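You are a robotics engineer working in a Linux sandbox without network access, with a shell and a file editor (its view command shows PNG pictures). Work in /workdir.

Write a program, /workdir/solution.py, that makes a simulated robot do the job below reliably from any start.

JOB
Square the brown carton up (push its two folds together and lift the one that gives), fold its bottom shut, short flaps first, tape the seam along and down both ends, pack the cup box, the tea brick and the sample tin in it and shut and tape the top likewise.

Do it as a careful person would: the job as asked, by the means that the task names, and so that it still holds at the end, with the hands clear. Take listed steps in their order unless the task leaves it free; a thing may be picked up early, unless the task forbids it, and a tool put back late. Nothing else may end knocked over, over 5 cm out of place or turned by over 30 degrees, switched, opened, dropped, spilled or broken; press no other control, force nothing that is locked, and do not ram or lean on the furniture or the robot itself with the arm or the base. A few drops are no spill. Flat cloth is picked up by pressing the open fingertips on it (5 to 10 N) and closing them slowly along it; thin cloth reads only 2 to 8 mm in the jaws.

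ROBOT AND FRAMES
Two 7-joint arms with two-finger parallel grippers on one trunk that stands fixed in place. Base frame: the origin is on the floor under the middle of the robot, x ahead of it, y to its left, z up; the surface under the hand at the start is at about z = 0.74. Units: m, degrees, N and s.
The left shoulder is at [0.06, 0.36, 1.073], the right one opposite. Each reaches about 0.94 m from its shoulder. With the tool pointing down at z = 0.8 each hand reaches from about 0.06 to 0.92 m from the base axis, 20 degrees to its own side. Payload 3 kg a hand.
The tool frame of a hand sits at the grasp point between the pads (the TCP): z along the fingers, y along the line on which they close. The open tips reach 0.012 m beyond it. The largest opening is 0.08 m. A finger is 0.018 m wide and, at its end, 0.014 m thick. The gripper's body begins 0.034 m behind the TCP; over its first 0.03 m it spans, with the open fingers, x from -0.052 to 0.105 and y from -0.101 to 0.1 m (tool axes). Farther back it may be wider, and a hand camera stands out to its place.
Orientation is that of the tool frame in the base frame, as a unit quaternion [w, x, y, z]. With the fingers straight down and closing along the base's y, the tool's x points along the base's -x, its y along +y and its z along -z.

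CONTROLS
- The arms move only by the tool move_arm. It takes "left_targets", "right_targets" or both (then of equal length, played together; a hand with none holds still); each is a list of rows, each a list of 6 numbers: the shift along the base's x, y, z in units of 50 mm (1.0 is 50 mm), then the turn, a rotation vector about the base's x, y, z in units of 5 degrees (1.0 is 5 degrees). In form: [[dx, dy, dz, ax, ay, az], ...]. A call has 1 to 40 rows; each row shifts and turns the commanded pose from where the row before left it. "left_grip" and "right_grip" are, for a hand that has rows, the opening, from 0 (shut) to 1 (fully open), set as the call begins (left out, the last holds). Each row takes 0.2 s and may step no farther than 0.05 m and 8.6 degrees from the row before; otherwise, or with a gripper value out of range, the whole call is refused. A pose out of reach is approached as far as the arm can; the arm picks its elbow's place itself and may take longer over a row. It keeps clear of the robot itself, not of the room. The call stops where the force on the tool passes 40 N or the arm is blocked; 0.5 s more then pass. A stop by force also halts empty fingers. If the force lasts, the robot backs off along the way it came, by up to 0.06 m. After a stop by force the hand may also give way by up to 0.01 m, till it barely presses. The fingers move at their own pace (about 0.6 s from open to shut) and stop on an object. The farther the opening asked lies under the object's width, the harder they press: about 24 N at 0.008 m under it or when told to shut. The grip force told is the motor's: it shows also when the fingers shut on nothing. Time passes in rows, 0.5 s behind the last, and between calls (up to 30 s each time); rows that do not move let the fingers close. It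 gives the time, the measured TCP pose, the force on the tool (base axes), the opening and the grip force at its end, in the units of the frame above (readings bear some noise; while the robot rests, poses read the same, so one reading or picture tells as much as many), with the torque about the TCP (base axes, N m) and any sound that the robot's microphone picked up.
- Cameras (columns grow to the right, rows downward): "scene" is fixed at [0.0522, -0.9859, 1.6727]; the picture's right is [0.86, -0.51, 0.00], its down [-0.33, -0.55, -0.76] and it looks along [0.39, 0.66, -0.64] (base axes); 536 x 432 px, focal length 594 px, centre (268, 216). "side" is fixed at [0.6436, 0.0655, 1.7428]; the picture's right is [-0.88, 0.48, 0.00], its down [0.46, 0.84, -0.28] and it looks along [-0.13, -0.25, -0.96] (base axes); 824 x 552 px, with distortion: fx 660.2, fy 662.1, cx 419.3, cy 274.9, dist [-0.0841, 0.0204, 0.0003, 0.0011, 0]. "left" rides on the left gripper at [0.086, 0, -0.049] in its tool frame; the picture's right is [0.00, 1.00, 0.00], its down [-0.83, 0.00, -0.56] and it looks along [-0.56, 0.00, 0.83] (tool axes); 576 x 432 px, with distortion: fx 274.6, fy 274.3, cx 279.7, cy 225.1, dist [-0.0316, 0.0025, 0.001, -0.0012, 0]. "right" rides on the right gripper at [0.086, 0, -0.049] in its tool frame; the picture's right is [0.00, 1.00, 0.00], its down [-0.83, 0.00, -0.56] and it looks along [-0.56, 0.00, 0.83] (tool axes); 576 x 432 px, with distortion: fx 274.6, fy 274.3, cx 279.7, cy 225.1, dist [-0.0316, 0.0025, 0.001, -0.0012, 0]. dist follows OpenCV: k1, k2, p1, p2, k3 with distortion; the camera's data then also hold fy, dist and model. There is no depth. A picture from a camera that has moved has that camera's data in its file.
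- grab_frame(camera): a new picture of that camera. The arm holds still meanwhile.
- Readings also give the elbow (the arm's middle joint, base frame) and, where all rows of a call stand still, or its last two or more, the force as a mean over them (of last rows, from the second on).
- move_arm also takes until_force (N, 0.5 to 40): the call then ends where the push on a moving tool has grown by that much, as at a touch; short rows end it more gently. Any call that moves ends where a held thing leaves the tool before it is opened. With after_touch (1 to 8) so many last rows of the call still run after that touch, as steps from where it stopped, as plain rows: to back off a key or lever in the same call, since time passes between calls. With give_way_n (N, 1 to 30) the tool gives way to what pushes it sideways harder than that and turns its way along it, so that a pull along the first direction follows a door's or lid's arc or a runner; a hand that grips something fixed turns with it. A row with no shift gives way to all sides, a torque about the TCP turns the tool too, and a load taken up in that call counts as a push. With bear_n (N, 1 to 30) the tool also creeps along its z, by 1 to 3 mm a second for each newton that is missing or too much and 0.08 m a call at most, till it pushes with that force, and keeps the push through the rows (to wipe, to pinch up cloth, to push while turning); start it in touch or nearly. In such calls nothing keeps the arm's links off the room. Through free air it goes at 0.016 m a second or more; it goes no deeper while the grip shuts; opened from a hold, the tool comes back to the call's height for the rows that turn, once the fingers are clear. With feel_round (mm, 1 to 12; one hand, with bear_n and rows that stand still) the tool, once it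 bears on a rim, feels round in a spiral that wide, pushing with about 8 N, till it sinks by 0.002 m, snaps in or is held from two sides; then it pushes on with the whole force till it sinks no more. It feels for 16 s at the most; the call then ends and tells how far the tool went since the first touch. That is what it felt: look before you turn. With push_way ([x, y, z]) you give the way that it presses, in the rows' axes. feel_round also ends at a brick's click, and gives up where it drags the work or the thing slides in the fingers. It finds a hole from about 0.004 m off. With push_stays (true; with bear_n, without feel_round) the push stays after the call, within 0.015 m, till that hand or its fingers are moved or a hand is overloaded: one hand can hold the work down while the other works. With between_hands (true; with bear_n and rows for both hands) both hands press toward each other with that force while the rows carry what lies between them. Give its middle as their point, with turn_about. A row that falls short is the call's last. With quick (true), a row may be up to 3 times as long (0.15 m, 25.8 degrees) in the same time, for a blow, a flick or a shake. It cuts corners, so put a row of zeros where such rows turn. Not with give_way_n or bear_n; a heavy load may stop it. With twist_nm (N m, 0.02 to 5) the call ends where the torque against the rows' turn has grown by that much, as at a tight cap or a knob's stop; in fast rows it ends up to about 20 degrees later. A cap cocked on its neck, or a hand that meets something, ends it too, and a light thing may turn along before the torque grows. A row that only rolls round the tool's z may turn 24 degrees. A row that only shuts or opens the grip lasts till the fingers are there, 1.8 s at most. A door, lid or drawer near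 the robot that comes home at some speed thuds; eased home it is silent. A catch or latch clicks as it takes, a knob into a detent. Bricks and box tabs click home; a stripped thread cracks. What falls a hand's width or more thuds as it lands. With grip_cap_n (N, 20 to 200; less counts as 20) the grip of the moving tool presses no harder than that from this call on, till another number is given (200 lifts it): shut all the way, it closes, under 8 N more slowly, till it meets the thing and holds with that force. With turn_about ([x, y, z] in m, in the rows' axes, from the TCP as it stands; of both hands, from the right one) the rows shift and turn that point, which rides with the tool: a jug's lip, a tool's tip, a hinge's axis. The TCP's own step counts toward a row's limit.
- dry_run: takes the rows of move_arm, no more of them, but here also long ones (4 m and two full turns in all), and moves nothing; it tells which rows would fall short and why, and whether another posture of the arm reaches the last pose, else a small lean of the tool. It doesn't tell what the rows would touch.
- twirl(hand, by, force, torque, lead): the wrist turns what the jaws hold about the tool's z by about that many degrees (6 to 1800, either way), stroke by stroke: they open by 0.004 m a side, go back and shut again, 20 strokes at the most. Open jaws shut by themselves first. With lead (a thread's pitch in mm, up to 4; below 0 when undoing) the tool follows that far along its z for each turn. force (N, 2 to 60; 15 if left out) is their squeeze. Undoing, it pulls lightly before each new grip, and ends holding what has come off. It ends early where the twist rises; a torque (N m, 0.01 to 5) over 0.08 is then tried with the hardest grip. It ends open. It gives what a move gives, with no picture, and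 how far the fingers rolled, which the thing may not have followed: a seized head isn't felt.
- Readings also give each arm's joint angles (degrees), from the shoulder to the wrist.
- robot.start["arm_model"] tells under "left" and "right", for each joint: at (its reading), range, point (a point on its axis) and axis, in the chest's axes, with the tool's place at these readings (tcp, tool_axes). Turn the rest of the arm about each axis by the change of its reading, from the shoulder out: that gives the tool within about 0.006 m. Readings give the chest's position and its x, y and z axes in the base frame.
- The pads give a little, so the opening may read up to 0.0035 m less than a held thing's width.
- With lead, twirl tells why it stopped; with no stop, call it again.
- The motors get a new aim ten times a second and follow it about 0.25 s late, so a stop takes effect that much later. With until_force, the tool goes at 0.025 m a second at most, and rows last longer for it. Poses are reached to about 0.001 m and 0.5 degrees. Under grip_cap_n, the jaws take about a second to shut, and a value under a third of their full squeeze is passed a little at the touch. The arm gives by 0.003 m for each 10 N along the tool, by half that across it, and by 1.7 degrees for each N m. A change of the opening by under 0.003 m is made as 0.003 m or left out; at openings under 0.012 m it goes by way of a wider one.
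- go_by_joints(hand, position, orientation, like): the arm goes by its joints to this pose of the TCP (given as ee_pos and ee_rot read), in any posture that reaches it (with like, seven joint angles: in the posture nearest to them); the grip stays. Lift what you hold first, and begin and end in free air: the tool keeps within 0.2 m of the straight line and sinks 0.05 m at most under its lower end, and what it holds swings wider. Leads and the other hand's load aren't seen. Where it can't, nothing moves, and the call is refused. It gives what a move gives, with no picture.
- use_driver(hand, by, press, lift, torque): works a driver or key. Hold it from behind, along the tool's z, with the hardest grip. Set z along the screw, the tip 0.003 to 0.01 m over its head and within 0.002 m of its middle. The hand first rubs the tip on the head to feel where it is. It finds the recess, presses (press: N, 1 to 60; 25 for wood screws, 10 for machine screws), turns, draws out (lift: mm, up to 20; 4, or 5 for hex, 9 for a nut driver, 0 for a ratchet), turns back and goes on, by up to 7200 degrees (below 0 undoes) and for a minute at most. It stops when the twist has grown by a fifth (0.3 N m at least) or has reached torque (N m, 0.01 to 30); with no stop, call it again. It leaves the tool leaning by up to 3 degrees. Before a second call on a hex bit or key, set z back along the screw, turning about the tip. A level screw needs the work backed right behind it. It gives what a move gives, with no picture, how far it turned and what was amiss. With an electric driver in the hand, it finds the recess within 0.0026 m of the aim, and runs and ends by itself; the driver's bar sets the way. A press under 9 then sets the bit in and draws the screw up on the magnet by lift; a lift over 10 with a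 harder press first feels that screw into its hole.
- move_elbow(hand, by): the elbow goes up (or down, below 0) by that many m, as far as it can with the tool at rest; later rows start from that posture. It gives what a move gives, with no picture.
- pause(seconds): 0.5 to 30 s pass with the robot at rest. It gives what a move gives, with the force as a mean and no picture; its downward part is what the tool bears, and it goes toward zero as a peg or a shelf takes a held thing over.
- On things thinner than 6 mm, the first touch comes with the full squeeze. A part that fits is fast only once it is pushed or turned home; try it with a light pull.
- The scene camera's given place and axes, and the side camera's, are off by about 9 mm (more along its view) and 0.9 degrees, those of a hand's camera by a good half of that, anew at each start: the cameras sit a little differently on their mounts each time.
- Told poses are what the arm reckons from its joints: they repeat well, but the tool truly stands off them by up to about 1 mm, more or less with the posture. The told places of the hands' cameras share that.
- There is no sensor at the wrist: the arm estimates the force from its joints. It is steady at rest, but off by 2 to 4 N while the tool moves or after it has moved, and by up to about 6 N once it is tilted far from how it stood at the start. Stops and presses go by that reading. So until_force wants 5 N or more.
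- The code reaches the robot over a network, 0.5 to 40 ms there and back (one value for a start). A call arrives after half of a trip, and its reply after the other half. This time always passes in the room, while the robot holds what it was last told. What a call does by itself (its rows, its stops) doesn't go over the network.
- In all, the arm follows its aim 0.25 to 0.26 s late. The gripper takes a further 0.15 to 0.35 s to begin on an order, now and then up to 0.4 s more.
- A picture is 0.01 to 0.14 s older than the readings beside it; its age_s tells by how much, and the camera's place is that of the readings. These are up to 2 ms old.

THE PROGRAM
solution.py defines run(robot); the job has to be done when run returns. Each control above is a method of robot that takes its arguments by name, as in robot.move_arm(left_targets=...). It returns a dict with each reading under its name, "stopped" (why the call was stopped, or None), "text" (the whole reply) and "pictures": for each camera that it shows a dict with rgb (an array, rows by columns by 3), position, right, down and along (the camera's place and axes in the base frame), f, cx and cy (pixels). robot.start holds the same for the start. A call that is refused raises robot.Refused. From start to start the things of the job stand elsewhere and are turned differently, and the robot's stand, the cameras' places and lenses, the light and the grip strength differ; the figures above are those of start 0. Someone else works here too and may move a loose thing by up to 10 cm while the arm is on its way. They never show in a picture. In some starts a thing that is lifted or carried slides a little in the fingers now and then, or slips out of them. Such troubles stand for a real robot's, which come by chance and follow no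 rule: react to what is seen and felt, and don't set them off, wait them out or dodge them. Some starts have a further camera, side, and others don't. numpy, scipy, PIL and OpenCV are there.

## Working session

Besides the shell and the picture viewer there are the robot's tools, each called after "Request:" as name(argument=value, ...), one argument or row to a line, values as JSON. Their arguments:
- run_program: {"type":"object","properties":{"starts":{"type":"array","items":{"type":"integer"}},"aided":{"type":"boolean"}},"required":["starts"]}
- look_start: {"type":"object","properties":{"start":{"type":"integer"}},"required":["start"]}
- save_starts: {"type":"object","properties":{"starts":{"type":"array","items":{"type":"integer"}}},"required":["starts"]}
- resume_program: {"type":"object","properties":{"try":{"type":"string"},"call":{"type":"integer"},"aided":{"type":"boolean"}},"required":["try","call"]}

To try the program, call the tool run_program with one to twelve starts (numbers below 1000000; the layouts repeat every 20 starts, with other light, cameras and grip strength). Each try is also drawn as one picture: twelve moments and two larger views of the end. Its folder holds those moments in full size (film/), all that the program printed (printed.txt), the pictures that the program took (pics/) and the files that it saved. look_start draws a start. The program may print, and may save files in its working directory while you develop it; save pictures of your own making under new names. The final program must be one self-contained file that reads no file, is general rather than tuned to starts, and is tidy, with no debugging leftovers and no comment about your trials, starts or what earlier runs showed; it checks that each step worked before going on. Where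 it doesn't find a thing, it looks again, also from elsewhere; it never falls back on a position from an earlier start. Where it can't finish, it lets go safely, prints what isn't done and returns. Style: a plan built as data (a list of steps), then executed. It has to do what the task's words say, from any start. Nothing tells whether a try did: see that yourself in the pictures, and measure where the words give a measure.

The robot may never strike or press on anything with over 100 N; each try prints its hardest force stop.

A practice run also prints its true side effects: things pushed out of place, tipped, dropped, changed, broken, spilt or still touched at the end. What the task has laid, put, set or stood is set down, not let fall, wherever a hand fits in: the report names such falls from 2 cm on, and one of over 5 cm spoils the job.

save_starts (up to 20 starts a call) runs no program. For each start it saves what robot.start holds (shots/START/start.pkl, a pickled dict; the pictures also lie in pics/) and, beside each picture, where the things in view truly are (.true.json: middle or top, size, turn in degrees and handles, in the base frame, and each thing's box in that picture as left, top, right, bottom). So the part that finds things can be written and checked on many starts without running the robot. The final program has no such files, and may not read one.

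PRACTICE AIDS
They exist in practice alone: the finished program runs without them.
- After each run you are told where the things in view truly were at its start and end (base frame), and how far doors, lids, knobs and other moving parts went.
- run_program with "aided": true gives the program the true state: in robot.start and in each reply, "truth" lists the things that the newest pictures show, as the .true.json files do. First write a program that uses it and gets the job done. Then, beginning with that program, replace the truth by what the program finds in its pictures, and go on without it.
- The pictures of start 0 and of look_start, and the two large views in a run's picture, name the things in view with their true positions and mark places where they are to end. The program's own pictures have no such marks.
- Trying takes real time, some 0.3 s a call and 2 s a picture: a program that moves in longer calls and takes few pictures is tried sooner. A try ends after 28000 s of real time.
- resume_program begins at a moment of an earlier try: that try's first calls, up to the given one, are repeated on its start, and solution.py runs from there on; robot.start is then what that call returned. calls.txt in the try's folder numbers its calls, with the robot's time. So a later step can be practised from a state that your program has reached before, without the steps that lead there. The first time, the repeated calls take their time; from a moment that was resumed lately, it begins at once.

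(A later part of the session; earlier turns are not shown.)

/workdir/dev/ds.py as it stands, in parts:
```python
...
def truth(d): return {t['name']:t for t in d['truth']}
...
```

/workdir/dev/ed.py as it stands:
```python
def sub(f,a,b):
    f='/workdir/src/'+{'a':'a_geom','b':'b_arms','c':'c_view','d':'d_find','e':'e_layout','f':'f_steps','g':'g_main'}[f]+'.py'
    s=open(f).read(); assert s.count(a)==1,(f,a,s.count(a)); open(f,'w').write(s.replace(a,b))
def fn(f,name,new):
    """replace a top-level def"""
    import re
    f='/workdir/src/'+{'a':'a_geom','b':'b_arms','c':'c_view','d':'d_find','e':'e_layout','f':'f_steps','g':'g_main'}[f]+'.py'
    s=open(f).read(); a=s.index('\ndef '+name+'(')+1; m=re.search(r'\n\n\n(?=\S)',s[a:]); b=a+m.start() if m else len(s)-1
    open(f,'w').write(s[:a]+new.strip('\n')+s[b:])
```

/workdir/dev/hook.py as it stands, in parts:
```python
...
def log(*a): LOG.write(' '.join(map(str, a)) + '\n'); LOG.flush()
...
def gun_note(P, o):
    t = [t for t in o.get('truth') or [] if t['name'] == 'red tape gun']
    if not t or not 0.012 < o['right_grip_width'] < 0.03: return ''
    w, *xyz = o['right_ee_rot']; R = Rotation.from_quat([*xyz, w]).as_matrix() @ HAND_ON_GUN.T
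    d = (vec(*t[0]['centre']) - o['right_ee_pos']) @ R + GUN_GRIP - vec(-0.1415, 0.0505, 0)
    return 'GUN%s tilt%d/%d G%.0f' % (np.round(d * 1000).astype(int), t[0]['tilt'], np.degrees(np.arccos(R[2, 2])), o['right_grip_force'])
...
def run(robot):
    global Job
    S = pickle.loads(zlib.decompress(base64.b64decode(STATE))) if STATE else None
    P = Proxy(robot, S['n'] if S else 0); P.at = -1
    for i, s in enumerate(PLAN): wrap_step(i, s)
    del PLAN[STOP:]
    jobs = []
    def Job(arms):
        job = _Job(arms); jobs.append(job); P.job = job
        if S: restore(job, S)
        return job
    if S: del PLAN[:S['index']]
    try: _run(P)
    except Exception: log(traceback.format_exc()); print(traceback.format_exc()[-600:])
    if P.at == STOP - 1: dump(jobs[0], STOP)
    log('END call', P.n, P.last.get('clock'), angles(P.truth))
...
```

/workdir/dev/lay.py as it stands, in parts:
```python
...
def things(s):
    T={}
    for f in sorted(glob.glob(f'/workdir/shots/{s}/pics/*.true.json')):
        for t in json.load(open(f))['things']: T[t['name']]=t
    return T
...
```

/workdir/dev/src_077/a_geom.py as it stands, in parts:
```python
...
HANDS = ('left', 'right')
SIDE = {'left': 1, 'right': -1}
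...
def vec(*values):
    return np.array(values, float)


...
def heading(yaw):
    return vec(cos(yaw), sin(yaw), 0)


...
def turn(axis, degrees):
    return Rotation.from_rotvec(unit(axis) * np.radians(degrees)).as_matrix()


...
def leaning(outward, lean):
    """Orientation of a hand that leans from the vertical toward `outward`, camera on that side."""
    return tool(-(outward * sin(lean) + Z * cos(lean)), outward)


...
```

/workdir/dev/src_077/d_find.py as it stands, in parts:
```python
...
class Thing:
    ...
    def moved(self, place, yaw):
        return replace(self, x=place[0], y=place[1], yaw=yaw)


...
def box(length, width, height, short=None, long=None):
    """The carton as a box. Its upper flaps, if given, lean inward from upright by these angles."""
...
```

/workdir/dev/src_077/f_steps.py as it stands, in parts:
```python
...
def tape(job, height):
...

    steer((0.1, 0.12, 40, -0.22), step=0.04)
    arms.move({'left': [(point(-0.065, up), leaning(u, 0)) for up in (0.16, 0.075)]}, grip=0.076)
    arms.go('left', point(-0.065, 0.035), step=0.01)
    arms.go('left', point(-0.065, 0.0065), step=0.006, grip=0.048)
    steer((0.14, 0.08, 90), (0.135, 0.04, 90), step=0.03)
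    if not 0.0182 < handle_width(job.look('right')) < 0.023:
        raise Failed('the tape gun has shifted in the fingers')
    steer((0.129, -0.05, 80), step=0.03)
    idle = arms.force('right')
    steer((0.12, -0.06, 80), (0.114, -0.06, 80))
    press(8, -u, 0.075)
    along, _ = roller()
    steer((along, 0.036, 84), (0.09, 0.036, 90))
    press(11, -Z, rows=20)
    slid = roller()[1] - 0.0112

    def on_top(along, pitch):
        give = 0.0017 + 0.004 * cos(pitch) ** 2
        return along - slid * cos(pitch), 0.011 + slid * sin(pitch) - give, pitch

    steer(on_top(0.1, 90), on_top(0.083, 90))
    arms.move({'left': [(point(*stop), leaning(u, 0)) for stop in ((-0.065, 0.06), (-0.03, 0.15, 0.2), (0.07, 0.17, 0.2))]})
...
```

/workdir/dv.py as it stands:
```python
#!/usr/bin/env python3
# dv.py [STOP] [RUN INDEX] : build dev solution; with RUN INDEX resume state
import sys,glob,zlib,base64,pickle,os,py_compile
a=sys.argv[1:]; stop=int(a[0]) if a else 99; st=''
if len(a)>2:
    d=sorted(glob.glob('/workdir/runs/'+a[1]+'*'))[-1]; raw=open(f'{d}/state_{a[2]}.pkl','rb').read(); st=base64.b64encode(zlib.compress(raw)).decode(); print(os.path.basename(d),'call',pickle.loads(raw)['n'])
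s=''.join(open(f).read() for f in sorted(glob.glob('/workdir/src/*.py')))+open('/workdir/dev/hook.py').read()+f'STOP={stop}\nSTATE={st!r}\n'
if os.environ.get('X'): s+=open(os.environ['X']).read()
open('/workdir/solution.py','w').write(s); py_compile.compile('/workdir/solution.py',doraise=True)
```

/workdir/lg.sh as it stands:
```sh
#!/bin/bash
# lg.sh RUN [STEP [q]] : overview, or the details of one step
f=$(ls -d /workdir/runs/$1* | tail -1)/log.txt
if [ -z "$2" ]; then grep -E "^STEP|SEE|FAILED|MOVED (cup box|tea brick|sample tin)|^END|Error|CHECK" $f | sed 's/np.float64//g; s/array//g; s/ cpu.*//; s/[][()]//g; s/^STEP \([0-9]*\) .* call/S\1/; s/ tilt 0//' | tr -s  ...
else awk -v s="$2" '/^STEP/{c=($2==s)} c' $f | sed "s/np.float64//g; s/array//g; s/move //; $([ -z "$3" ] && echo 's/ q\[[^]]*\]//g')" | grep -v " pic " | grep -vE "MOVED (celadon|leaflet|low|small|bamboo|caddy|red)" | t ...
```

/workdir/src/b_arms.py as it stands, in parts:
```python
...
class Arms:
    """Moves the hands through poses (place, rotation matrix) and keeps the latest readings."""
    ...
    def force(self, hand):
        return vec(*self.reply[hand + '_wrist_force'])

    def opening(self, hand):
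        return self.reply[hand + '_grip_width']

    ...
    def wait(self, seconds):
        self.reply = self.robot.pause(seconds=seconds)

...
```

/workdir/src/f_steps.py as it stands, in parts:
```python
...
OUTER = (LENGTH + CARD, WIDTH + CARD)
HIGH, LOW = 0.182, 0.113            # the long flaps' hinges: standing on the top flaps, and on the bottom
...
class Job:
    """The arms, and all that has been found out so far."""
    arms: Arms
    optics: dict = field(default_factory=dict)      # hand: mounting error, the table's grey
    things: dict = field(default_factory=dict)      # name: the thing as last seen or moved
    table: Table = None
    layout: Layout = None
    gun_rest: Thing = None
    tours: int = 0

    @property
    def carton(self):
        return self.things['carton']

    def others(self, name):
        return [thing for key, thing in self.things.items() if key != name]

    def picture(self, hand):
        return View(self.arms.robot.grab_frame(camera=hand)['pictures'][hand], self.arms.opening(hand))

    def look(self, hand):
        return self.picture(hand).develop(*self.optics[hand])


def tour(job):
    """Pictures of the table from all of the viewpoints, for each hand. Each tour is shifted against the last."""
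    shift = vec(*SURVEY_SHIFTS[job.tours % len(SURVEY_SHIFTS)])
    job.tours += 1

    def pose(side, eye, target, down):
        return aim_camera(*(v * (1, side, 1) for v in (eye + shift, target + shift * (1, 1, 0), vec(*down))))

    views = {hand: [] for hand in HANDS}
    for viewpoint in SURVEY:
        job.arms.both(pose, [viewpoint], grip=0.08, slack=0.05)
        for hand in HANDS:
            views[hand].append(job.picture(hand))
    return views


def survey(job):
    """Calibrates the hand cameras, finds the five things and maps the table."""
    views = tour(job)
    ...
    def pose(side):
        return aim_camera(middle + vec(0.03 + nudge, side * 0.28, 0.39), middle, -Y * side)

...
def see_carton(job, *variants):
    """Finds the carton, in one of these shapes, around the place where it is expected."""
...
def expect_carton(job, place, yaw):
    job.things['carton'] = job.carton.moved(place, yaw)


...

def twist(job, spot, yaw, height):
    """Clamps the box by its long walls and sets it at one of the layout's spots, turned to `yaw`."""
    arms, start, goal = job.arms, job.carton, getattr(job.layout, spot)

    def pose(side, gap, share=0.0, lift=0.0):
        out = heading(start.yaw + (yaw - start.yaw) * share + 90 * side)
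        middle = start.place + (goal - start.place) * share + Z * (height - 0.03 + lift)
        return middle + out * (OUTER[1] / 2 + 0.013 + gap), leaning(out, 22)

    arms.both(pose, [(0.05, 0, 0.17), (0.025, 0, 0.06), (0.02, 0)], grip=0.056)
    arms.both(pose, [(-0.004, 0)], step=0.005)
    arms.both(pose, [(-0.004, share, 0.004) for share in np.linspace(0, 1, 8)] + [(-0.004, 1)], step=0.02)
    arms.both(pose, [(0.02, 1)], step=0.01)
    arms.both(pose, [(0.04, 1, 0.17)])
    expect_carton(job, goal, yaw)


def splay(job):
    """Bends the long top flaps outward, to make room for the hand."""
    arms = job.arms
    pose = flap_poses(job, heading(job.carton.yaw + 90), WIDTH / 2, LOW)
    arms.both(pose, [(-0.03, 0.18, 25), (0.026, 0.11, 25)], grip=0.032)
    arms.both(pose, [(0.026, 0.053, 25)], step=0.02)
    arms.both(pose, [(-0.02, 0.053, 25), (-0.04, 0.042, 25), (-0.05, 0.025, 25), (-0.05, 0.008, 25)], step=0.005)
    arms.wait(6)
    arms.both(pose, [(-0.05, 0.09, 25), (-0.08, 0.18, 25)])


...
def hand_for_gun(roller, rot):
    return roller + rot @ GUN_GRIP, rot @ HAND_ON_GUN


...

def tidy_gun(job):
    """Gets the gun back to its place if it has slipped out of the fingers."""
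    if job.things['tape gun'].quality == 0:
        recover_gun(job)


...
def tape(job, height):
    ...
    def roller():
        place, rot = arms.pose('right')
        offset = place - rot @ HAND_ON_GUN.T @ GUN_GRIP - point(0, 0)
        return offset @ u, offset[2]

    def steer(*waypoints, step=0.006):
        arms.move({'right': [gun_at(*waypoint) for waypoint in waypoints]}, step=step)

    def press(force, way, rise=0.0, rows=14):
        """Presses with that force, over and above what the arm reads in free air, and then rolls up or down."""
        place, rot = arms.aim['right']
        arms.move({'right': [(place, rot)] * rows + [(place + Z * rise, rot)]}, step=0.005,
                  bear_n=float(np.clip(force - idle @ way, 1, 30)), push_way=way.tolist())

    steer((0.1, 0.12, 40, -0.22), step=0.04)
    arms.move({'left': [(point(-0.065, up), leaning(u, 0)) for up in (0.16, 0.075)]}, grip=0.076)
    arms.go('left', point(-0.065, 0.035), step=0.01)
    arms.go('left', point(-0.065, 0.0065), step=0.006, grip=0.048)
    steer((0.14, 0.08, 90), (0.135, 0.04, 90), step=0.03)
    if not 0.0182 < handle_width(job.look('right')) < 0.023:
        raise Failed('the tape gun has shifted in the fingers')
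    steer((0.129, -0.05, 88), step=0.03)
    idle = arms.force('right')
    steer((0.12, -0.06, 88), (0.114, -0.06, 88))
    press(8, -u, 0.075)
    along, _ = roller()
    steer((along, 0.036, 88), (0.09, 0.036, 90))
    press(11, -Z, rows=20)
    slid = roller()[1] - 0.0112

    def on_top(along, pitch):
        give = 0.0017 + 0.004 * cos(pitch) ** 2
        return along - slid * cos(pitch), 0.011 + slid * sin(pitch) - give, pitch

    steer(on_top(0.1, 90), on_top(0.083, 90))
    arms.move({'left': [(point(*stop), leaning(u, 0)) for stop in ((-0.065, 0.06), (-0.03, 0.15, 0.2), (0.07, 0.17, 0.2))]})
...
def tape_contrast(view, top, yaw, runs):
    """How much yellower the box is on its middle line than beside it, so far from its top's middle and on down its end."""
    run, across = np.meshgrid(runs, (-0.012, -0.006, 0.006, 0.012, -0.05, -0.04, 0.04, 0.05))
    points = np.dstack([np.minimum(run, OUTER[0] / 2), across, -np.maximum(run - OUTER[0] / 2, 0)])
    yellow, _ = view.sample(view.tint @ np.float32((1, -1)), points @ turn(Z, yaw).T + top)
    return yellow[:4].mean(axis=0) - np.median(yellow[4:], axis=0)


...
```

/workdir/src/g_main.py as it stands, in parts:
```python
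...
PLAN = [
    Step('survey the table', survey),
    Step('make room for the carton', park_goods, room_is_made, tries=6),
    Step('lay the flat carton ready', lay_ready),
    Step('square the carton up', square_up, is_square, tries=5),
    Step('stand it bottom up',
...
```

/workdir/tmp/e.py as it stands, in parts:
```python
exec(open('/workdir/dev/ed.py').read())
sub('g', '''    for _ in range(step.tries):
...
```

Request:
resume_program(
  try="085_start40",
  call=155,
  aided=true,
)

```text
start 40: the program ran to its end; ended at 1025 s after 298 calls; force stops 0; side effects: none; picture: runs/087_start40/film.png
truly, at the start (base frame, m): brown carton middle [0.513, -0.225, 0.742], turned -171.0 degrees; cup box middle [0.471, 0.122, 0.762], turned -135.0 degrees; brown carton inside top [0.504, -0.177, 0.813], turned -171.0 degrees; tea brick middle [0.636, 0.083, 0.753], turned 57.0 degrees; sample tin middle [0.515, -0.01, 0.762], turned -36.0 degrees; leaflet middle [0.804, 0.23, 0.873], turned -90.0 degrees; brown carton left top flap middle [0.557, -0.307, 0.748], turned to 0.0 degrees (shut 90.0, open 0.0); leaflet middle [0.804, -0.325, 0.873], turned -90.0 degrees; brown carton front top flap middle [0.528, -0.316, 0.742], turned to 0.0 degrees (shut 90.0, open 0.0); brown carton left wall middle [0.542, -0.221, 0.748], turned to 2.0 degrees (shut 90.0, open 0.0); celadon strainer middle [0.555, 0.295, 0.752], turned 90.0 degrees; small caddy middle [0.473, 0.265, 0.765], turned 90.0 degrees; bamboo scoop middle [0.623, 0.34, 0.747], turned -90.0 degrees; red tape gun middle [0.454, -0.548, 0.769], turned 5.0 degrees; brown carton back top flap middle [0.39, -0.338, 0.751], turned to 0.0 degrees (shut 90.0, open 0.0); brown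 carton left bottom flap middle [0.528, -0.134, 0.748], turned to 0.0 degrees (shut 90.0, open 0.0)
truly, at the end (base frame, m): brown carton middle [0.519, -0.098, 0.866], turned 28.0 degrees; cup box middle [0.403, 0.164, 0.762], turned 180.0 degrees; brown carton inside top [0.485, -0.034, 0.916], turned 28.0 degrees; tea brick middle [0.632, 0.165, 0.753], turned -180.0 degrees; sample tin middle [0.549, 0.218, 0.762], turned -35.0 degrees; brown carton right bottom flap middle [0.546, 0.0, 0.918], turned to 90.2 degrees (shut 90.0, open 0.0); brown carton left bottom flap middle [0.431, -0.065, 0.918], turned to 90.3 degrees (shut 90.0, open 0.0); brown carton back bottom flap middle [0.474, 0.001, 0.922], turned to 90.3 degrees (shut 90.0, open 0.0); brown carton front bottom flap middle [0.502, -0.066, 0.922], turned to 90.3 degrees (shut 90.0, open 0.0); brown carton right wall middle [0.578, 0.015, 0.866], turned to 87.2 degrees (shut 90.0, open 0.0); brown carton left wall middle [0.398, -0.08, 0.866], turned to 87.2 degrees (shut 90.0, open 0.0); brown carton back wall middle [0.457, 0.032, 0.866], turned to 92.8 degrees (shut 90.0, open 0.0); brown carton left top flap middle [0.398, -0.08, 0.779], turned to 0.0 degrees (shut 90.0, open 0.0); brown carton right top flap middle [0.578, 0.015, 0.779], turned to -0.0 degrees (shut 90.0, open 0.0)
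truly, parts that move: brown carton left top flap turns from 90 (shut) to 0 (open) degrees: 0 at the start, 0 to 0 on the way, 0 at the end; brown carton front top flap turns from 90 (shut) to 0 (open) degrees: 0 at the start, 0 to 1.4 on the way, 1.4 at the end; brown carton left wall turns from 90 (shut) to 0 (open) degrees: 2 at the start, 2 to 87.4 on the way, 87.2 at the end; brown carton back top flap turns from 90 (shut) to 0 (open) degrees: 0 at the start, -1.3 to 1.1 on the way, -0.7 at the end; brown carton left bottom flap turns from 90 (shut) to 0 (open) degrees: 0 at the start, 0 to 90.7 on the way, 90.3 at the end; brown carton front bottom flap turns from 90 (shut) to 0 (open) degrees: 50.5 at the start, 50.5 to 90.4 on the way, 90.3 at the end; brown carton back bottom flap turns from 90 (shut) to 0 (open) degrees: 50.7 at the start, 50.7 to 90.3 on the way, 90.3 at the end; brown carton right bottom flap turns from 90 (shut) to 0 (open) degrees: 90.5 at the start, 90.2 to 90.5 on the way, 90.2 at the end
Not done: tape the bottom
```

```bash
cd /workdir; ./lg.sh 087 | cut -c1-400 | sed 's/SEE carton[^|]*|//' ; ./lg.sh 087 9 | sed -n 15,32p
```

```text
S9 155 t=290 | SEE tape gun q0.87 err 1.3 0.3 0.2 | CHECK handle 21.8 |  CHECK tape top 69 tail 10 0 -1 0 0 0 0 0 0 0 1 0 | FAILED check
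S9 197 t=393 | SEE tape gun q0.89 err 1.8 0.1 0.4 | CHECK handle 22.2 |  CHECK tape top 69 tail 11 1 0 0 0 0 0 0 0 1 0 0 | FAILED check
S9 239 t=498 | SEE tape gun q0.87 err 1.4 0.4 0.3 | CHECK handle 22.0 |  CHECK tape top 68 tail 10 0 0 0 0 0 0 0 0 0 1 0 | FAILED check
S9 281 t=606 | SEE tape gun q0.87 err 1.7 -1.2 -0.1 | CHECK handle 22.4 |  CHECK tape top 69 tail 9 0 0 0 0 0 0 0 0 0 0 0 | FAILED check
S9 323 t=709 | SEE tape gun q0.89 err 2.1 0.2 0.2 | CHECK handle 22.2 |  CHECK tape top 68 tail 7 0 0 1 0 0 0 0 0 0 0 0 | FAILED check
S9 365 t=810 | SEE tape gun q0.88 err 1.7 0.2 0.4 | CHECK handle 22.2 |  CHECK tape top 69 tail 11 0 0 0 0 0 0 0 0 0 0 0 | FAILED check
S9 407 t=914 | SEE tape gun q0.87 err 2.3 0. 0.4 | CHECK handle 22.4 |  CHECK tape top 68 tail 13 1 0 0 0 0 0 0 0 0 0 0 | FAILED check |END call 453 1024.8 bbf=90 fbf=90 lbf=90 rbf=90 rw=87
 .168 315s l[ 0.43 -0.064 0.936] F[-1 -1 11] g47 bbf=90 fbf=90 
 .169 318s r[0.637 0.045 1.151] F[-4 -2 -3] g22 GUN[-1 1 -2] tilt93/90 G20
 CHECK handle 21.8
 .171 320s r[0.626 0.04 1.062] F[-4 -1 -4] g22 GUN[-1 1 -1] tilt93/90 G20
 .172 321s r[0.614 0.033 1.052] F[-2 1 -4] g22 GUN[-2 1 -1] tilt93/90 G20
 .173 328s r[0.591 0.022 1.127] F[-3 -2 -5] g22 rip GUN[ 1 1 -2] tilt92/90 G20
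 .174 329s r[0.597 0.024 1.148] F[-4 -1 -3] g22 GUN[ 1 1 -1] tilt92/89 G20
 .175 334s r[0.598 0.024 1.124] F[-3 0 4] g22 GUN[ 1 1 -1] tilt92/89 G20
 .176 336s r[0.591 0.02 1.123] F[-3 0 6] g22 GUN[ 1 1 -1] tilt92/90 G20
 .177 338s l[0.458 0.177 1.095] F[ 0 -2 1] g48 
 .178 347s r[ 0.396 -0.08 1.082] F[-2 -1 0] g22 rip, rip, rip, rip GUN[ 0 2 -1] tilt91/90 G20
 .179 353s r[ 0.256 -0.151 1.03 ] F[-3 -2 0] g22 rip, rip, rip, rip GUN[0 2 0] tilt90/89 G20
 .180 355s l[ 0.548 -0.001 0.985] F[0 0 1] g68 
 .181 356s l[ 0.549 -0.002 0.936] F[-1 0 15] g68 
 .182 358s r[ 0.233 -0.163 1.014] F[-5 -2 -3] g22 GUN[0 0 0] tilt90/90 G20
 .183 364s r[ 0.247 -0.155 0.959] F[-7 -3 -2] g24 GUN[ 3 -4 -1] tilt90/90 G20
 .184 368s r[ 0.251 -0.154 0.997] F[-3 -1 -4] g24 snap GUN[ 2 -4 -1] tilt90/89 G20
 .185 369s r[ 0.258 -0.151 1.131] F[-3 -1 -5] g24 GUN[ 2 -4 -2] tilt90/89 G20
```

```bash
cd /workdir && for r in 080_start84 077_start78 074_start71 074_start67 074_start62 080_start87 080_start85; do echo $r; awk '/CHECK handle/{n=3} n>0&&/move/{print; n--} /CHECK tape/{print}' runs/$r/log.txt | sed 's/ q\[[^]]*\]//; s/move //' | tr -s ' ' | cut -c1-110 | awk '/CHECK/{k++; if(k%2==0&&0)next} {print}' | grep -v "tail [4-7][0-9] [4-7][0-9] [3-7]"; done
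```

```text
080_start84
 .169 305s r[0.6 0.024 1.066] F[ 3 -1 -9] g22 GUN[ 1 1 -1] tilt91/89 G20
 .170 306s r[0.588 0.017 1.055] F[ 3 3 -12] g22 GUN[0 0 0] tilt91/89 G20
 .171 312s r[0.572 0.009 1.129] F[ 2 -1 -15] g22 rip GUN[ 2 1 -1] tilt91/89 G20
 CHECK tape top 70 tail 31 21 20 21 20 17 5 0 0 0 0 0
 .326 656s r[0.604 0.025 0.994] F[ 0 -1 -11] g22 GUN[0 0 0] tilt92/89 G20
 .327 658s r[0.59 0.019 0.985] F[ 0 -1 -11] g22 GUN[0 1 0] tilt92/89 G20
 .328 665s r[0.578 0.012 1.059] F[ -1 0 -13] g22 GUN[0 1 0] tilt92/89 G20
 CHECK tape top 68 tail 0 0 0 0 0 0 0 3 22 32 33 32
 .368 761s r[0.604 0.025 0.995] F[ 1 0 -11] g22 GUN[0 1 0] tilt91/89 G20
 .369 762s r[0.591 0.018 0.985] F[ 1 1 -12] g22 GUN[ 0 1 -1] tilt91/89 G20
 .370 769s r[0.574 0.011 1.06 ] F[ 2 3 -11] g22 rip GUN[ 1 0 -1] tilt91/89 G20
 CHECK tape top 68 tail 33 30 27 29 28 20 2 5 24 35 35 32
077_start78
 .156 282s r[0.553 0.026 1.065] F[-2 -3 -5] g22 GUN[ 0 1 -3] tilt92/90 G22
 .157 284s r[0.54 0.02 1.055] F[ 0 -1 -5] g22 GUN[ 1 1 -3] tilt92/89 G21
 .158 290s r[0.527 0.012 1.13 ] F[-2 -2 -4] g22 rip GUN[ 2 1 -3] tilt92/89 G21
 CHECK tape top 70 tail 39 20 14 14 9 14 9 3 3 0 0 -1
 .317 636s r[0.557 0.028 0.995] F[-1 -3 -5] g22 GUN[-2 1 -1] tilt91/90 G21
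 .318 638s r[0.543 0.021 0.985] F[-1 -1 -5] g22 GUN[-2 1 -1] tilt90/89 G20
 .319 644s r[0.526 0.012 1.06 ] F[-2 0 -6] g22 rip, rip GUN[-1 1 0] tilt91/89 G22
 CHECK tape top 69 tail 34 21 22 24 20 23 21 18 23 28 32 31
 CHECK tape top 68 tail 51 39 37 35 33 31 31 29 27 24 23 23
074_start71
 .159 292s r[0.579 0.027 1.065] F[ 2 -1 -3] g22 GUN[ 1 1 -2] tilt91/90 G21
 .160 294s r[0.566 0.021 1.055] F[ 3 1 -3] g22 GUN[ 0 1 -2] tilt91/90 G21
 .161 300s r[0.55 0.014 1.131] F[ 2 -1 -4] g22 rip, rip GUN[ 2 1 -2] tilt91/90 G21
 CHECK tape top 65 tail 38 18 17 19 17 15 16 15 16 12 4 0
074_start67
 .161 293s r[0.603 0.023 1.064] F[2 0 0] g22 GUN[-1 1 0] tilt90/89 G22
 .162 294s r[0.591 0.017 1.054] F[ 6 1 -1] g22 GUN[-2 1 0] tilt90/89 G22
 .163 300s r[0.583 0.013 1.13 ] F[4 1 0] g22 rip, rip GUN[-1 1 1] tilt90/89 G22
 CHECK tape top 69 tail 35 17 14 12 14 13 13 14 14 13 5 1
 CHECK tape top 67 tail 90 84 79 81 79 80 82 77 64 20 0 0
 .322 631s r[0.605 0.023 0.994] F[3 0 0] g22 GUN[1 0 1] tilt90/89 G22
 .323 632s r[0.593 0.016 0.984] F[5 0 0] g22 GUN[1 1 1] tilt90/89 G22
 .324 639s r[0.582 0.011 1.059] F[2 1 0] g22 rip, snap, rip, rip GUN[1 1 1] tilt90/89 G22
 CHECK tape top 68 tail 37 25 23 23 21 22 21 21 23 26 27 25
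 CHECK tape top 68 tail 86 78 78 78 76 70 70 62 45 32 30 28
074_start62
 .194 340s r[0.601 0.027 1.064] F[-2 3 -8] g22 GUN[ 2 0 -1] tilt91/89 G23
 .195 342s r[0.588 0.02 1.055] F[ 2 4 -9] g22 GUN[ 1 0 -2] tilt91/90 G23
 .196 348s r[0.576 0.015 1.129] F[-3 1 -9] g22 rip GUN[ 3 1 -1] tilt91/90 G22
 CHECK tape top 69 tail 33 17 16 16 15 14 15 15 14 10 1 0
 .363 707s r[0.602 0.028 0.996] F[ 0 3 -8] g22 GUN[ 2 1 -3] tilt91/90 G23
 .364 709s r[0.589 0.021 0.986] F[-1 4 -6] g22 GUN[ 2 0 -2] tilt91/89 G23
 .365 715s r[0.571 0.013 1.061] F[-1 3 -8] g22 rip, snap, rip, rip GUN[ 4 0 -2] tilt91/89 G23
 CHECK tape top 68 tail 35 25 24 23 23 22 22 21 22 28 30 29
 CHECK tape top 66 tail 50 37 35 32 33 30 28 27 24 21 23 21
080_start87
 .161 299s r[0.603 0.026 1.065] F[ 4 2 -4] g22 GUN[-1 1 -1] tilt90/89 G23
 .162 301s r[0.59 0.019 1.055] F[ 6 2 -5] g22 GUN[-1 0 -1] tilt90/89 G23
 .163 307s r[0.575 0.011 1.13 ] F[ 4 1 -5] g22 rip, rip GUN[ 1 1 -1] tilt90/89 G23
 CHECK tape top 69 tail 41 21 16 16 15 15 16 16 14 15 9 2
 CHECK tape top 67 tail 86 79 78 77 75 77 77 74 54 13 0 1
 .330 668s r[0.602 0.028 0.993] F[ 3 2 -5] g22 GUN[0 0 1] tilt90/89 G23
 .331 669s r[0.59 0.021 0.983] F[ 6 3 -4] g22 GUN[0 1 1] tilt90/89 G24
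 .332 675s r[0.578 0.016 1.058] F[ 3 2 -5] g22 rip, snap, rip, rip GUN[1 1 0] tilt90/89 G23
 CHECK tape top 69 tail 39 27 26 26 25 24 23 22 22 28 31 31
 CHECK tape top 67 tail 83 78 75 69 68 63 63 55 39 28 26 28
080_start85
 .169 312s r[0.596 0.047 1.064] F[ 0 -6 -4] g22 GUN[ 1 1 -1] tilt91/89 G24
 .170 313s r[0.584 0.04 1.054] F[ 3 -4 -4] g22 GUN[ 2 2 -1] tilt91/90 G24
 .171 320s r[0.57 0.034 1.129] F[ 0 -4 -5] g22 rip, rip GUN[ 2 1 -1] tilt91/89 G23
 CHECK tape top 68 tail 29 19 16 16 16 15 17 16 17 11 1 0
 .327 666s r[0.602 0.049 0.995] F[ 0 -5 -4] g22 GUN[-2 1 0] tilt91/90 G24
 .328 668s r[0.588 0.042 0.985] F[ 2 -3 -4] g22 GUN[-1 2 0] tilt91/90 G24
 .329 674s r[0.572 0.034 1.06 ] F[ 0 -6 -4] g22 rip, snap, rip, rip GUN[0 1 1] tilt91/90 G25
 CHECK tape top 66 tail 35 26 25 24 24 21 24 24 27 31 31 32
 CHECK tape top 62 tail 41 34 34 31 33 30 31 28 30 27 26 27
```

```bash
cd /workdir && cat > dev/x_press.py <<'E'
_mv=Arms.move; _n=[0]
def move(self,paths,**o):
    if 'bear_n' in o and _n[0]==0:
        _n[0]=1; P=self.robot; job=P.job; u=heading(job.carton.yaw); w=heading(job.carton.yaw+90)
        p0,r0=self.aim['right']
        def note(tag):
            P.grab_frame(camera='left'); self.wait(0.6); o=self.reply; t=P.truth['red tape gun']
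            d=vec(*t['centre'])-t['handles'][0]; pitch=np.degrees(np.arctan2(-d[2],d@u))+10.4
            log('  CHECK',tag,'Fu %.1f Fw %.1f Fz %.1f'%(self.force('right')@u,self.force('right')@w,self.force('right')[2]),'Tw %.2f Tu %.2f Tz %.2f'%(vec(*o['right_torque'])@w,vec(*o['right_torque'])@u,o['right_torque'][2]),'g%.1f'%(o['right_grip_width']*1000),'pitch %.1f'%pitch,'hand %.1f'%((self.pose('right')[0]-p0)@u*1000),'box',P.truth['brown carton']['centre'],'left',self.force('left'))
        _mv(self,{'right':[(p0+u*0.016,r0)]},step=0.004)
        for d in (-8,-4,0,3,6,9,12,16,20):
            _mv(self,{'right':[(p0-u*d/1000,r0)]},step=0.002); note(d)
        for k in (1,2,3):
            _mv(self,{'right':[(p0-u*0.02+Z*0.015*k,r0)]},step=0.005); note('up%d'%k)
        raise SystemError
    return _mv(self,paths,**o)
Arms.move=move
E
X=dev/x_press.py ./dv.py 10 085_start40 9
```

```text
085_start40 call 155
```

Request:
resume_program(
  try="085_start40",
  call=155,
  aided=true,
)

```text
start 40: the program ran to its end; ended at 348 s after 54 calls; force stops 0; side effects: carton back bottom is still touched; carton front bottom is still touched; tape gun is still touched; picture: runs/088_start40/film.png
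truly, at the start (base frame, m): brown carton middle [0.513, -0.225, 0.742], turned -171.0 degrees; cup box middle [0.471, 0.122, 0.762], turned -135.0 degrees; brown carton inside top [0.504, -0.177, 0.813], turned -171.0 degrees; tea brick middle [0.636, 0.083, 0.753], turned 57.0 degrees; sample tin middle [0.515, -0.01, 0.762], turned -36.0 degrees; leaflet middle [0.804, 0.23, 0.873], turned -90.0 degrees; brown carton left top flap middle [0.557, -0.307, 0.748], turned to 0.0 degrees (shut 90.0, open 0.0); leaflet middle [0.804, -0.325, 0.873], turned -90.0 degrees; brown carton front top flap middle [0.528, -0.316, 0.742], turned to 0.0 degrees (shut 90.0, open 0.0); brown carton left wall middle [0.542, -0.221, 0.748], turned to 2.0 degrees (shut 90.0, open 0.0); celadon strainer middle [0.555, 0.295, 0.752], turned 90.0 degrees; small caddy middle [0.473, 0.265, 0.765], turned 90.0 degrees; bamboo scoop middle [0.623, 0.34, 0.747], turned -90.0 degrees; red tape gun middle [0.454, -0.548, 0.769], turned 5.0 degrees; brown carton back top flap middle [0.39, -0.338, 0.751], turned to 0.0 degrees (shut 90.0, open 0.0); brown carton left bottom flap middle [0.528, -0.134, 0.748], turned to 0.0 degrees (shut 90.0, open 0.0)
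truly, at the end (base frame, m): brown carton middle [0.518, -0.098, 0.866], turned 28.0 degrees; cup box middle [0.403, 0.164, 0.762], turned 180.0 degrees; brown carton inside top [0.485, -0.034, 0.916], turned 28.0 degrees; tea brick middle [0.632, 0.165, 0.753], turned -180.0 degrees; sample tin middle [0.549, 0.218, 0.762], turned -35.0 degrees; brown carton left bottom flap middle [0.43, -0.065, 0.918], turned to 90.6 degrees (shut 90.0, open 0.0); red tape gun middle [0.616, 0.037, 1.055], turned 46.0 degrees; brown carton front bottom flap middle [0.502, -0.066, 0.922], turned to 89.9 degrees (shut 90.0, open 0.0); brown carton left wall middle [0.397, -0.08, 0.866], turned to 87.2 degrees (shut 90.0, open 0.0); brown carton back bottom flap middle [0.474, 0.001, 0.922], turned to 90.3 degrees (shut 90.0, open 0.0); brown carton back wall middle [0.457, 0.033, 0.866], turned to 92.8 degrees (shut 90.0, open 0.0); brown carton right bottom flap middle [0.546, 0.0, 0.918], turned to 90.4 degrees (shut 90.0, open 0.0); brown carton left top flap middle [0.398, -0.08, 0.779], turned to 0.0 degrees (shut 90.0, open 0.0); small caddy middle [0.473, 0.265, 0.765], turned 90.0 degrees; leaflet middle [0.804, 0.23, 0.873], turned -90.0 degrees; clay lid rest middle [0.32, 0.275, 0.753], turned 90.0 degrees
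truly, parts that move: brown carton left top flap turns from 90 (shut) to 0 (open) degrees: 0 at the start, 0 to 0 on the way, 0 at the end; brown carton front top flap turns from 90 (shut) to 0 (open) degrees: 0 at the start, 0 to 0.2 on the way, 0.2 at the end; brown carton left wall turns from 90 (shut) to 0 (open) degrees: 2 at the start, 2 to 87.4 on the way, 87.2 at the end; brown carton back top flap turns from 90 (shut) to 0 (open) degrees: 0 at the start, 0 to 1 on the way, 1 at the end; brown carton left bottom flap turns from 90 (shut) to 0 (open) degrees: 0 at the start, 0 to 90.7 on the way, 90.6 at the end; brown carton front bottom flap turns from 90 (shut) to 0 (open) degrees: 50.5 at the start, 50.5 to 89.9 on the way, 89.9 at the end; brown carton back bottom flap turns from 90 (shut) to 0 (open) degrees: 50.7 at the start, 50.7 to 90.3 on the way, 90.3 at the end; brown carton right bottom flap turns from 90 (shut) to 0 (open) degrees: 90.5 at the start, 90.4 to 90.5 on the way, 90.4 at the end
ction(job, **kw)
         ~~~~~~^^^^^^^^^^^
  File "solution.py", line 1556, in tape
    press(8, -u, 0.075)
    ~~~~~^^^^^^^^^^^^^^
  File "solution.py", line 1543, in press
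    arms.move({'right': [(place, rot)] * rows + [(place + Z * rise, rot)]}, step=0.005,
    ~~~~~~~~~^^^^^^^^^^^^^^^^^^^^^^^^^^^^^^^^^^^^^^^^^^^^^^^^^^^^^^^^^^^^^^^^^^^^^^^^^^
              bear_n=float(np.clip(force - idle @ way, 1, 30)), push_way=way.tolist())
              ^^^^^^^^^^^^^^^^^^^^^^^^^^^^^^^^^^^^^^^^^^^^^^^^^^^^^^^^^^^^^^^^^^^^^^^^
  File "solution.py", line 1873, in move
    raise SystemError
SystemError
```

```bash
cd /workdir; grep -E "CHECK|rip|snap" runs/088*/log.txt | cut -c1-200
```

```text
  CHECK handle 21.8
  CHECK -8 Fu -3.5 Fw 1.2 Fz -4.0 Tw 0.34 Tu -0.09 Tz -0.65 g22.1 pitch 87.9 hand 8.2 box [0.518, -0.098, 0.866] left [ 1.5  0.3 10.1]
  CHECK -4 Fu -3.7 Fw 0.8 Fz -3.8 Tw 0.30 Tu -0.13 Tz -0.53 g22.1 pitch 87.9 hand 4.1 box [0.518, -0.098, 0.866] left [ 1.5  0.4 10.1]
  CHECK 0 Fu -1.6 Fw 0.7 Fz -4.1 Tw 0.05 Tu 0.05 Tz -0.69 g22.1 pitch 87.4 hand 0.5 box [0.518, -0.098, 0.866] left [ 1.3  0.4 10.1]
  CHECK 3 Fu -0.1 Fw -0.0 Fz -3.6 Tw -0.17 Tu -0.15 Tz -0.75 g22.1 pitch 86.7 hand -2.3 box [0.518, -0.098, 0.866] left [ 1.2  0.2 10.1]
  CHECK 6 Fu -0.3 Fw 0.9 Fz -4.6 Tw -0.23 Tu -0.05 Tz -0.80 g22.3 pitch 85.9 hand -4.9 box [0.518, -0.098, 0.866] left [ 1.   0.2 10.1]
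  CHECK 9 Fu 0.8 Fw 1.6 Fz -5.0 Tw -0.26 Tu 0.04 Tz -0.67 g22.5 pitch 84.6 hand -7.9 box [0.518, -0.098, 0.867] left [ 0.8  0.1 10.2]
  CHECK 12 Fu 0.1 Fw 1.5 Fz -4.1 Tw -0.33 Tu -0.12 Tz -0.62 g22.8 pitch 83.7 hand -11.3 box [0.518, -0.098, 0.866] left [ 1.   0.3 10.1]
  CHECK 16 Fu -0.1 Fw 1.7 Fz -4.2 Tw -0.34 Tu -0.15 Tz -0.75 g23.2 pitch 83.2 hand -15.0 box [0.518, -0.098, 0.866] left [ 0.8  0.2 10.2]
  CHECK 20 Fu -0.3 Fw 1.1 Fz -5.0 Tw -0.34 Tu -0.00 Tz -0.78 g23.7 pitch 81.2 hand -18.8 box [0.518, -0.098, 0.866] left [ 0.7  0.2 10.1]
  CHECK up1 Fu -0.4 Fw 1.4 Fz -4.8 Tw -0.28 Tu -0.19 Tz -0.83 g23.7 pitch 81.7 hand -19.2 box [0.518, -0.098, 0.866] left [ 0.8  0.2 10.2]
  CHECK up2 Fu -0.3 Fw 0.0 Fz -4.5 Tw -0.26 Tu -0.19 Tz -0.79 g23.7 pitch 81.7 hand -19.3 box [0.518, -0.098, 0.867] left [ 0.5  0.1 10.2]
  CHECK up3 Fu -0.9 Fw 0.7 Fz -4.8 Tw -0.26 Tu -0.17 Tz -0.92 g23.7 pitch 81.7 hand -18.9 box [0.518, -0.098, 0.866] left [ 0.5  0.2 10.2]
```

```bash
cd /workdir && cat > dev/x_press.py <<'E'
_mv=Arms.move; _n=[0]
def move(self,paths,**o):
    if 'bear_n' in o and _n[0]==0:
        _n[0]=1; P=self.robot; job=P.job; yaw=job.carton.yaw; u=heading(yaw); w=heading(yaw+90)
        def at(along,up,pitch,across=0): return hand_for_gun(job.carton.place+u*along+w*across+Z*(HIGH+.002+up),turn(Z,yaw)@turn(Y,pitch)@turn(X,90))
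        def go(*wp,step=0.006,**k): _mv(self,{'right':[at(*p) for p in wp]},step=step,**k)
        def T(): return vec(*self.reply['right_torque'])@w
        for pitch,across,deep,step in VARIANTS:
            go((0.13,-0.07,pitch,across),step=0.02); self.wait(.6); t0=T()
            go((0.116-deep,-0.07,pitch,across),(0.116-deep,-0.015,pitch,across),step=step); heard=self.reply.get('heard')
            self.wait(.6)
            log('  CHECK',pitch,across,deep,step,'dT %.2f'%(t0-T()),'g%.1f'%(self.opening('right')*1000),heard,gun_note(P,self.reply))
            go((0.14,-0.015,pitch,across),step=0.02)
            if heard: go((0.14,0.12,pitch,across),step=0.03); log('  CHECK  leave',self.reply.get('heard'))
        raise SystemExit
    return _mv(self,paths,**o)
Arms.move=move
VARIANTS=[(88,-0.008,0.012,0.005),(88,-0.014,0.012,0.005),(88,0,0.012,0.025),(80,0,0.012,0.005),(74,0,0.012,0.005),(68,0,0.012,0.005),(62,0,0.012,0.005),(100,0,0.012,0.005),(112,0,0.012,0.005)]
for s in PLAN: s.tries=1
E
sed -i 's/except Exception: log(traceback.format_exc()); print(traceback.format_exc()\[-600:\])/except SystemExit: pass\n    except Exception: log(traceback.format_exc()); print(traceback.format_exc()[-600:])/' dev/hook.py
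X=dev/x_press.py ./dv.py 10 085_start40 9
```

```text
085_start40 call 155
```

Request:
resume_program(
  try="085_start40",
  call=155,
  aided=true,
)

```text
start 40: the program ran to its end; ended at 395 s after 62 calls; force stops 0; side effects: carton back bottom is still touched; carton front bottom is still touched; tape gun is still touched; picture: runs/089_start40/film.png
truly, at the start (base frame, m): brown carton middle [0.513, -0.225, 0.742], turned -171.0 degrees; cup box middle [0.471, 0.122, 0.762], turned -135.0 degrees; brown carton inside top [0.504, -0.177, 0.813], turned -171.0 degrees; tea brick middle [0.636, 0.083, 0.753], turned 57.0 degrees; sample tin middle [0.515, -0.01, 0.762], turned -36.0 degrees; leaflet middle [0.804, 0.23, 0.873], turned -90.0 degrees; brown carton left top flap middle [0.557, -0.307, 0.748], turned to 0.0 degrees (shut 90.0, open 0.0); leaflet middle [0.804, -0.325, 0.873], turned -90.0 degrees; brown carton front top flap middle [0.528, -0.316, 0.742], turned to 0.0 degrees (shut 90.0, open 0.0); brown carton left wall middle [0.542, -0.221, 0.748], turned to 2.0 degrees (shut 90.0, open 0.0); celadon strainer middle [0.555, 0.295, 0.752], turned 90.0 degrees; small caddy middle [0.473, 0.265, 0.765], turned 90.0 degrees; bamboo scoop middle [0.623, 0.34, 0.747], turned -90.0 degrees; red tape gun middle [0.454, -0.548, 0.769], turned 5.0 degrees; brown carton back top flap middle [0.39, -0.338, 0.751], turned to 0.0 degrees (shut 90.0, open 0.0); brown carton left bottom flap middle [0.528, -0.134, 0.748], turned to 0.0 degrees (shut 90.0, open 0.0)
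truly, at the end (base frame, m): brown carton middle [0.517, -0.097, 0.866], turned 28.0 degrees; cup box middle [0.403, 0.164, 0.762], turned 180.0 degrees; brown carton inside top [0.483, -0.033, 0.916], turned 28.0 degrees; tea brick middle [0.632, 0.165, 0.753], turned -180.0 degrees; sample tin middle [0.549, 0.218, 0.762], turned -35.0 degrees; brown carton left bottom flap middle [0.428, -0.064, 0.918], turned to 90.5 degrees (shut 90.0, open 0.0); brown carton front bottom flap middle [0.5, -0.065, 0.922], turned to 90.1 degrees (shut 90.0, open 0.0); brown carton left wall middle [0.396, -0.079, 0.866], turned to 87.5 degrees (shut 90.0, open 0.0); brown carton back bottom flap middle [0.472, 0.002, 0.922], turned to 90.3 degrees (shut 90.0, open 0.0); red tape gun middle [0.693, 0.076, 1.007], turned -152.0 degrees; brown carton back wall middle [0.455, 0.033, 0.866], turned to 92.5 degrees (shut 90.0, open 0.0); brown carton right bottom flap middle [0.544, 0.0, 0.918], turned to 90.4 degrees (shut 90.0, open 0.0); brown carton left top flap middle [0.396, -0.079, 0.779], turned to 0.0 degrees (shut 90.0, open 0.0); brown carton right wall middle [0.576, 0.016, 0.866], turned to 87.5 degrees (shut 90.0, open 0.0); brown carton back top flap middle [0.456, 0.032, 0.775], turned to 1.3 degrees (shut 90.0, open 0.0); brown carton right top flap middle [0.576, 0.015, 0.779], turned to -0.0 degrees (shut 90.0, open 0.0)
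truly, parts that move: brown carton left top flap turns from 90 (shut) to 0 (open) degrees: 0 at the start, 0 to 0 on the way, 0 at the end; brown carton front top flap turns from 90 (shut) to 0 (open) degrees: 0 at the start, 0 to 0.2 on the way, 0.2 at the end; brown carton left wall turns from 90 (shut) to 0 (open) degrees: 2 at the start, 2 to 87.5 on the way, 87.5 at the end; brown carton back top flap turns from 90 (shut) to 0 (open) degrees: 0 at the start, 0 to 1.3 on the way, 1.3 at the end; brown carton left bottom flap turns from 90 (shut) to 0 (open) degrees: 0 at the start, 0 to 90.7 on the way, 90.5 at the end; brown carton front bottom flap turns from 90 (shut) to 0 (open) degrees: 50.5 at the start, 50.5 to 90.2 on the way, 90.1 at the end; brown carton back bottom flap turns from 90 (shut) to 0 (open) degrees: 50.7 at the start, 50.7 to 90.3 on the way, 90.3 at the end; brown carton right bottom flap turns from 90 (shut) to 0 (open) degrees: 90.5 at the start, 90.4 to 90.5 on the way, 90.4 at the end
```

```bash
cd /workdir; grep -E "CHECK|FAIL" runs/089*/log.txt | cut -c1-200
```

```text
  CHECK handle 22.0
  CHECK 88 -0.008 0.012 0.005 dT 0.46 g22.8 None GUN[-2  2 -1] tilt93/90 G20
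  CHECK 88 -0.014 0.012 0.005 dT 0.40 g22.8 None GUN[ 0  3 -2] tilt93/90 G20
  CHECK 88 0 0.012 0.025 dT 0.42 g22.8 None GUN[ 2  3 -1] tilt92/90 G20
  CHECK 80 0 0.012 0.005 dT 0.37 g22.8 None GUN[ 2  3 -1] tilt92/90 G20
  CHECK 74 0 0.012 0.005 dT 0.31 g22.8 None GUN[ 4  3 -1] tilt92/90 G20
  CHECK 68 0 0.012 0.005 dT 0.45 g22.5 None GUN[ 7  3 -1] tilt91/90 G20
  CHECK 62 0 0.012 0.005 dT 0.75 g22.1 None GUN[11  1 -1] tilt91/91 G20
  CHECK 100 0 0.012 0.005 dT 0.37 g23.0 None GUN[11  4 -1] tilt90/90 G20
  CHECK 112 0 0.012 0.005 dT 0.37 g23.7 None GUN[12  6 -1] tilt90/90 G20
```

```bash
cd /workdir
python3 - <<'E'
exec(open('/workdir/dev/ed.py').read())
sub('f',"""    steer((0.129, -0.05, 88), step=0.03)
    idle = arms.force('right')
    steer((0.12, -0.06, 88), (0.114, -0.06, 88))
    press(8, -u, 0.075)
    along, _ = roller()
    steer((along, 0.036, 88), (0.09, 0.036, 90))
""","""    steer((0.129, -0.05, 80), step=0.03)
    idle = arms.force('right')
    steer((0.12, -0.06, 80), (0.114, -0.06, 80))
    press(8, -u, 0.075)
    along, _ = roller()
    steer((along, 0.036, 84), (0.09, 0.036, 90))
""")
sub('f','''def twist(job, spot, yaw, height):
    """Clamps the box by its long walls and sets it at one of the layout's spots, turned to `yaw`."""''','''def twist(job, spot, yaw, height, width=OUTER[1]):
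    """Clamps the box by its left and right walls and sets it at one of the layout's spots, turned to `yaw`."""''')
sub('f',"return middle + out * (OUTER[1] / 2 + 0.013 + gap), leaning(out, 22)","return middle + out * (width / 2 + 0.013 + gap), leaning(out, 22)")
sub('f','''def splay(job):''','''def turn_round(job, height):
    """Turns the box so that its ends change places: first by its long walls, then by its ends."""
    for width in OUTER[::-1]:
        twist(job, 'work', 45, height, width)
        expect_carton(job, job.carton.place, -45)
    see_carton(job, job.carton)


def splay(job):''')
sub('f',"""    tidy_gun(job)
    if np.linalg""","""    tidy_gun(job)
    if job.bare_halves == ['far']:          # a weak grip presses the roller harder on the near end
        job.bare_halves = []
        turn_round(job, height)
    if np.linalg""")
sub('f',"""    tours: int = 0
""","""    tours: int = 0
    bare_halves: list = field(default_factory=list)     # of the seam, as last seen
""")
sub('f',"""    for hand in HANDS:
        contrast = tape_contrast(job.look(hand), top, job.carton.yaw + 90 - 90 * SIDE[hand], runs)
        if contrast[runs < end - 0.01].min() < 0.2 or contrast[np.abs(runs - end - 0.02) < 0.013].min() < 0.04:
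            return False
    job.things['carton'] = box(*OUTER, height + 0.002).moved(job.carton.place, job.carton.yaw)
    return True
""","""    job.bare_halves = []
    for hand, half in zip(HANDS, ('far', 'near')):
        contrast = tape_contrast(job.look(hand), top, job.carton.yaw + 90 - 90 * SIDE[hand], runs)
        if contrast[runs < end - 0.01].min() < 0.2 or contrast[np.abs(runs - end - 0.02) < 0.013].min() < 0.04:
            job.bare_halves.append(half)
    if not job.bare_halves:
        job.things['carton'] = box(*OUTER, height + 0.002).moved(job.carton.place, job.carton.yaw)
    return not job.bare_halves
""")
E
cat > dev/x_few.py <<'E'
for s in PLAN: s.tries=min(s.tries,3)
E
X=dev/x_few.py ./dv.py 99 085_start40 9
```

```text
085_start40 call 155
```

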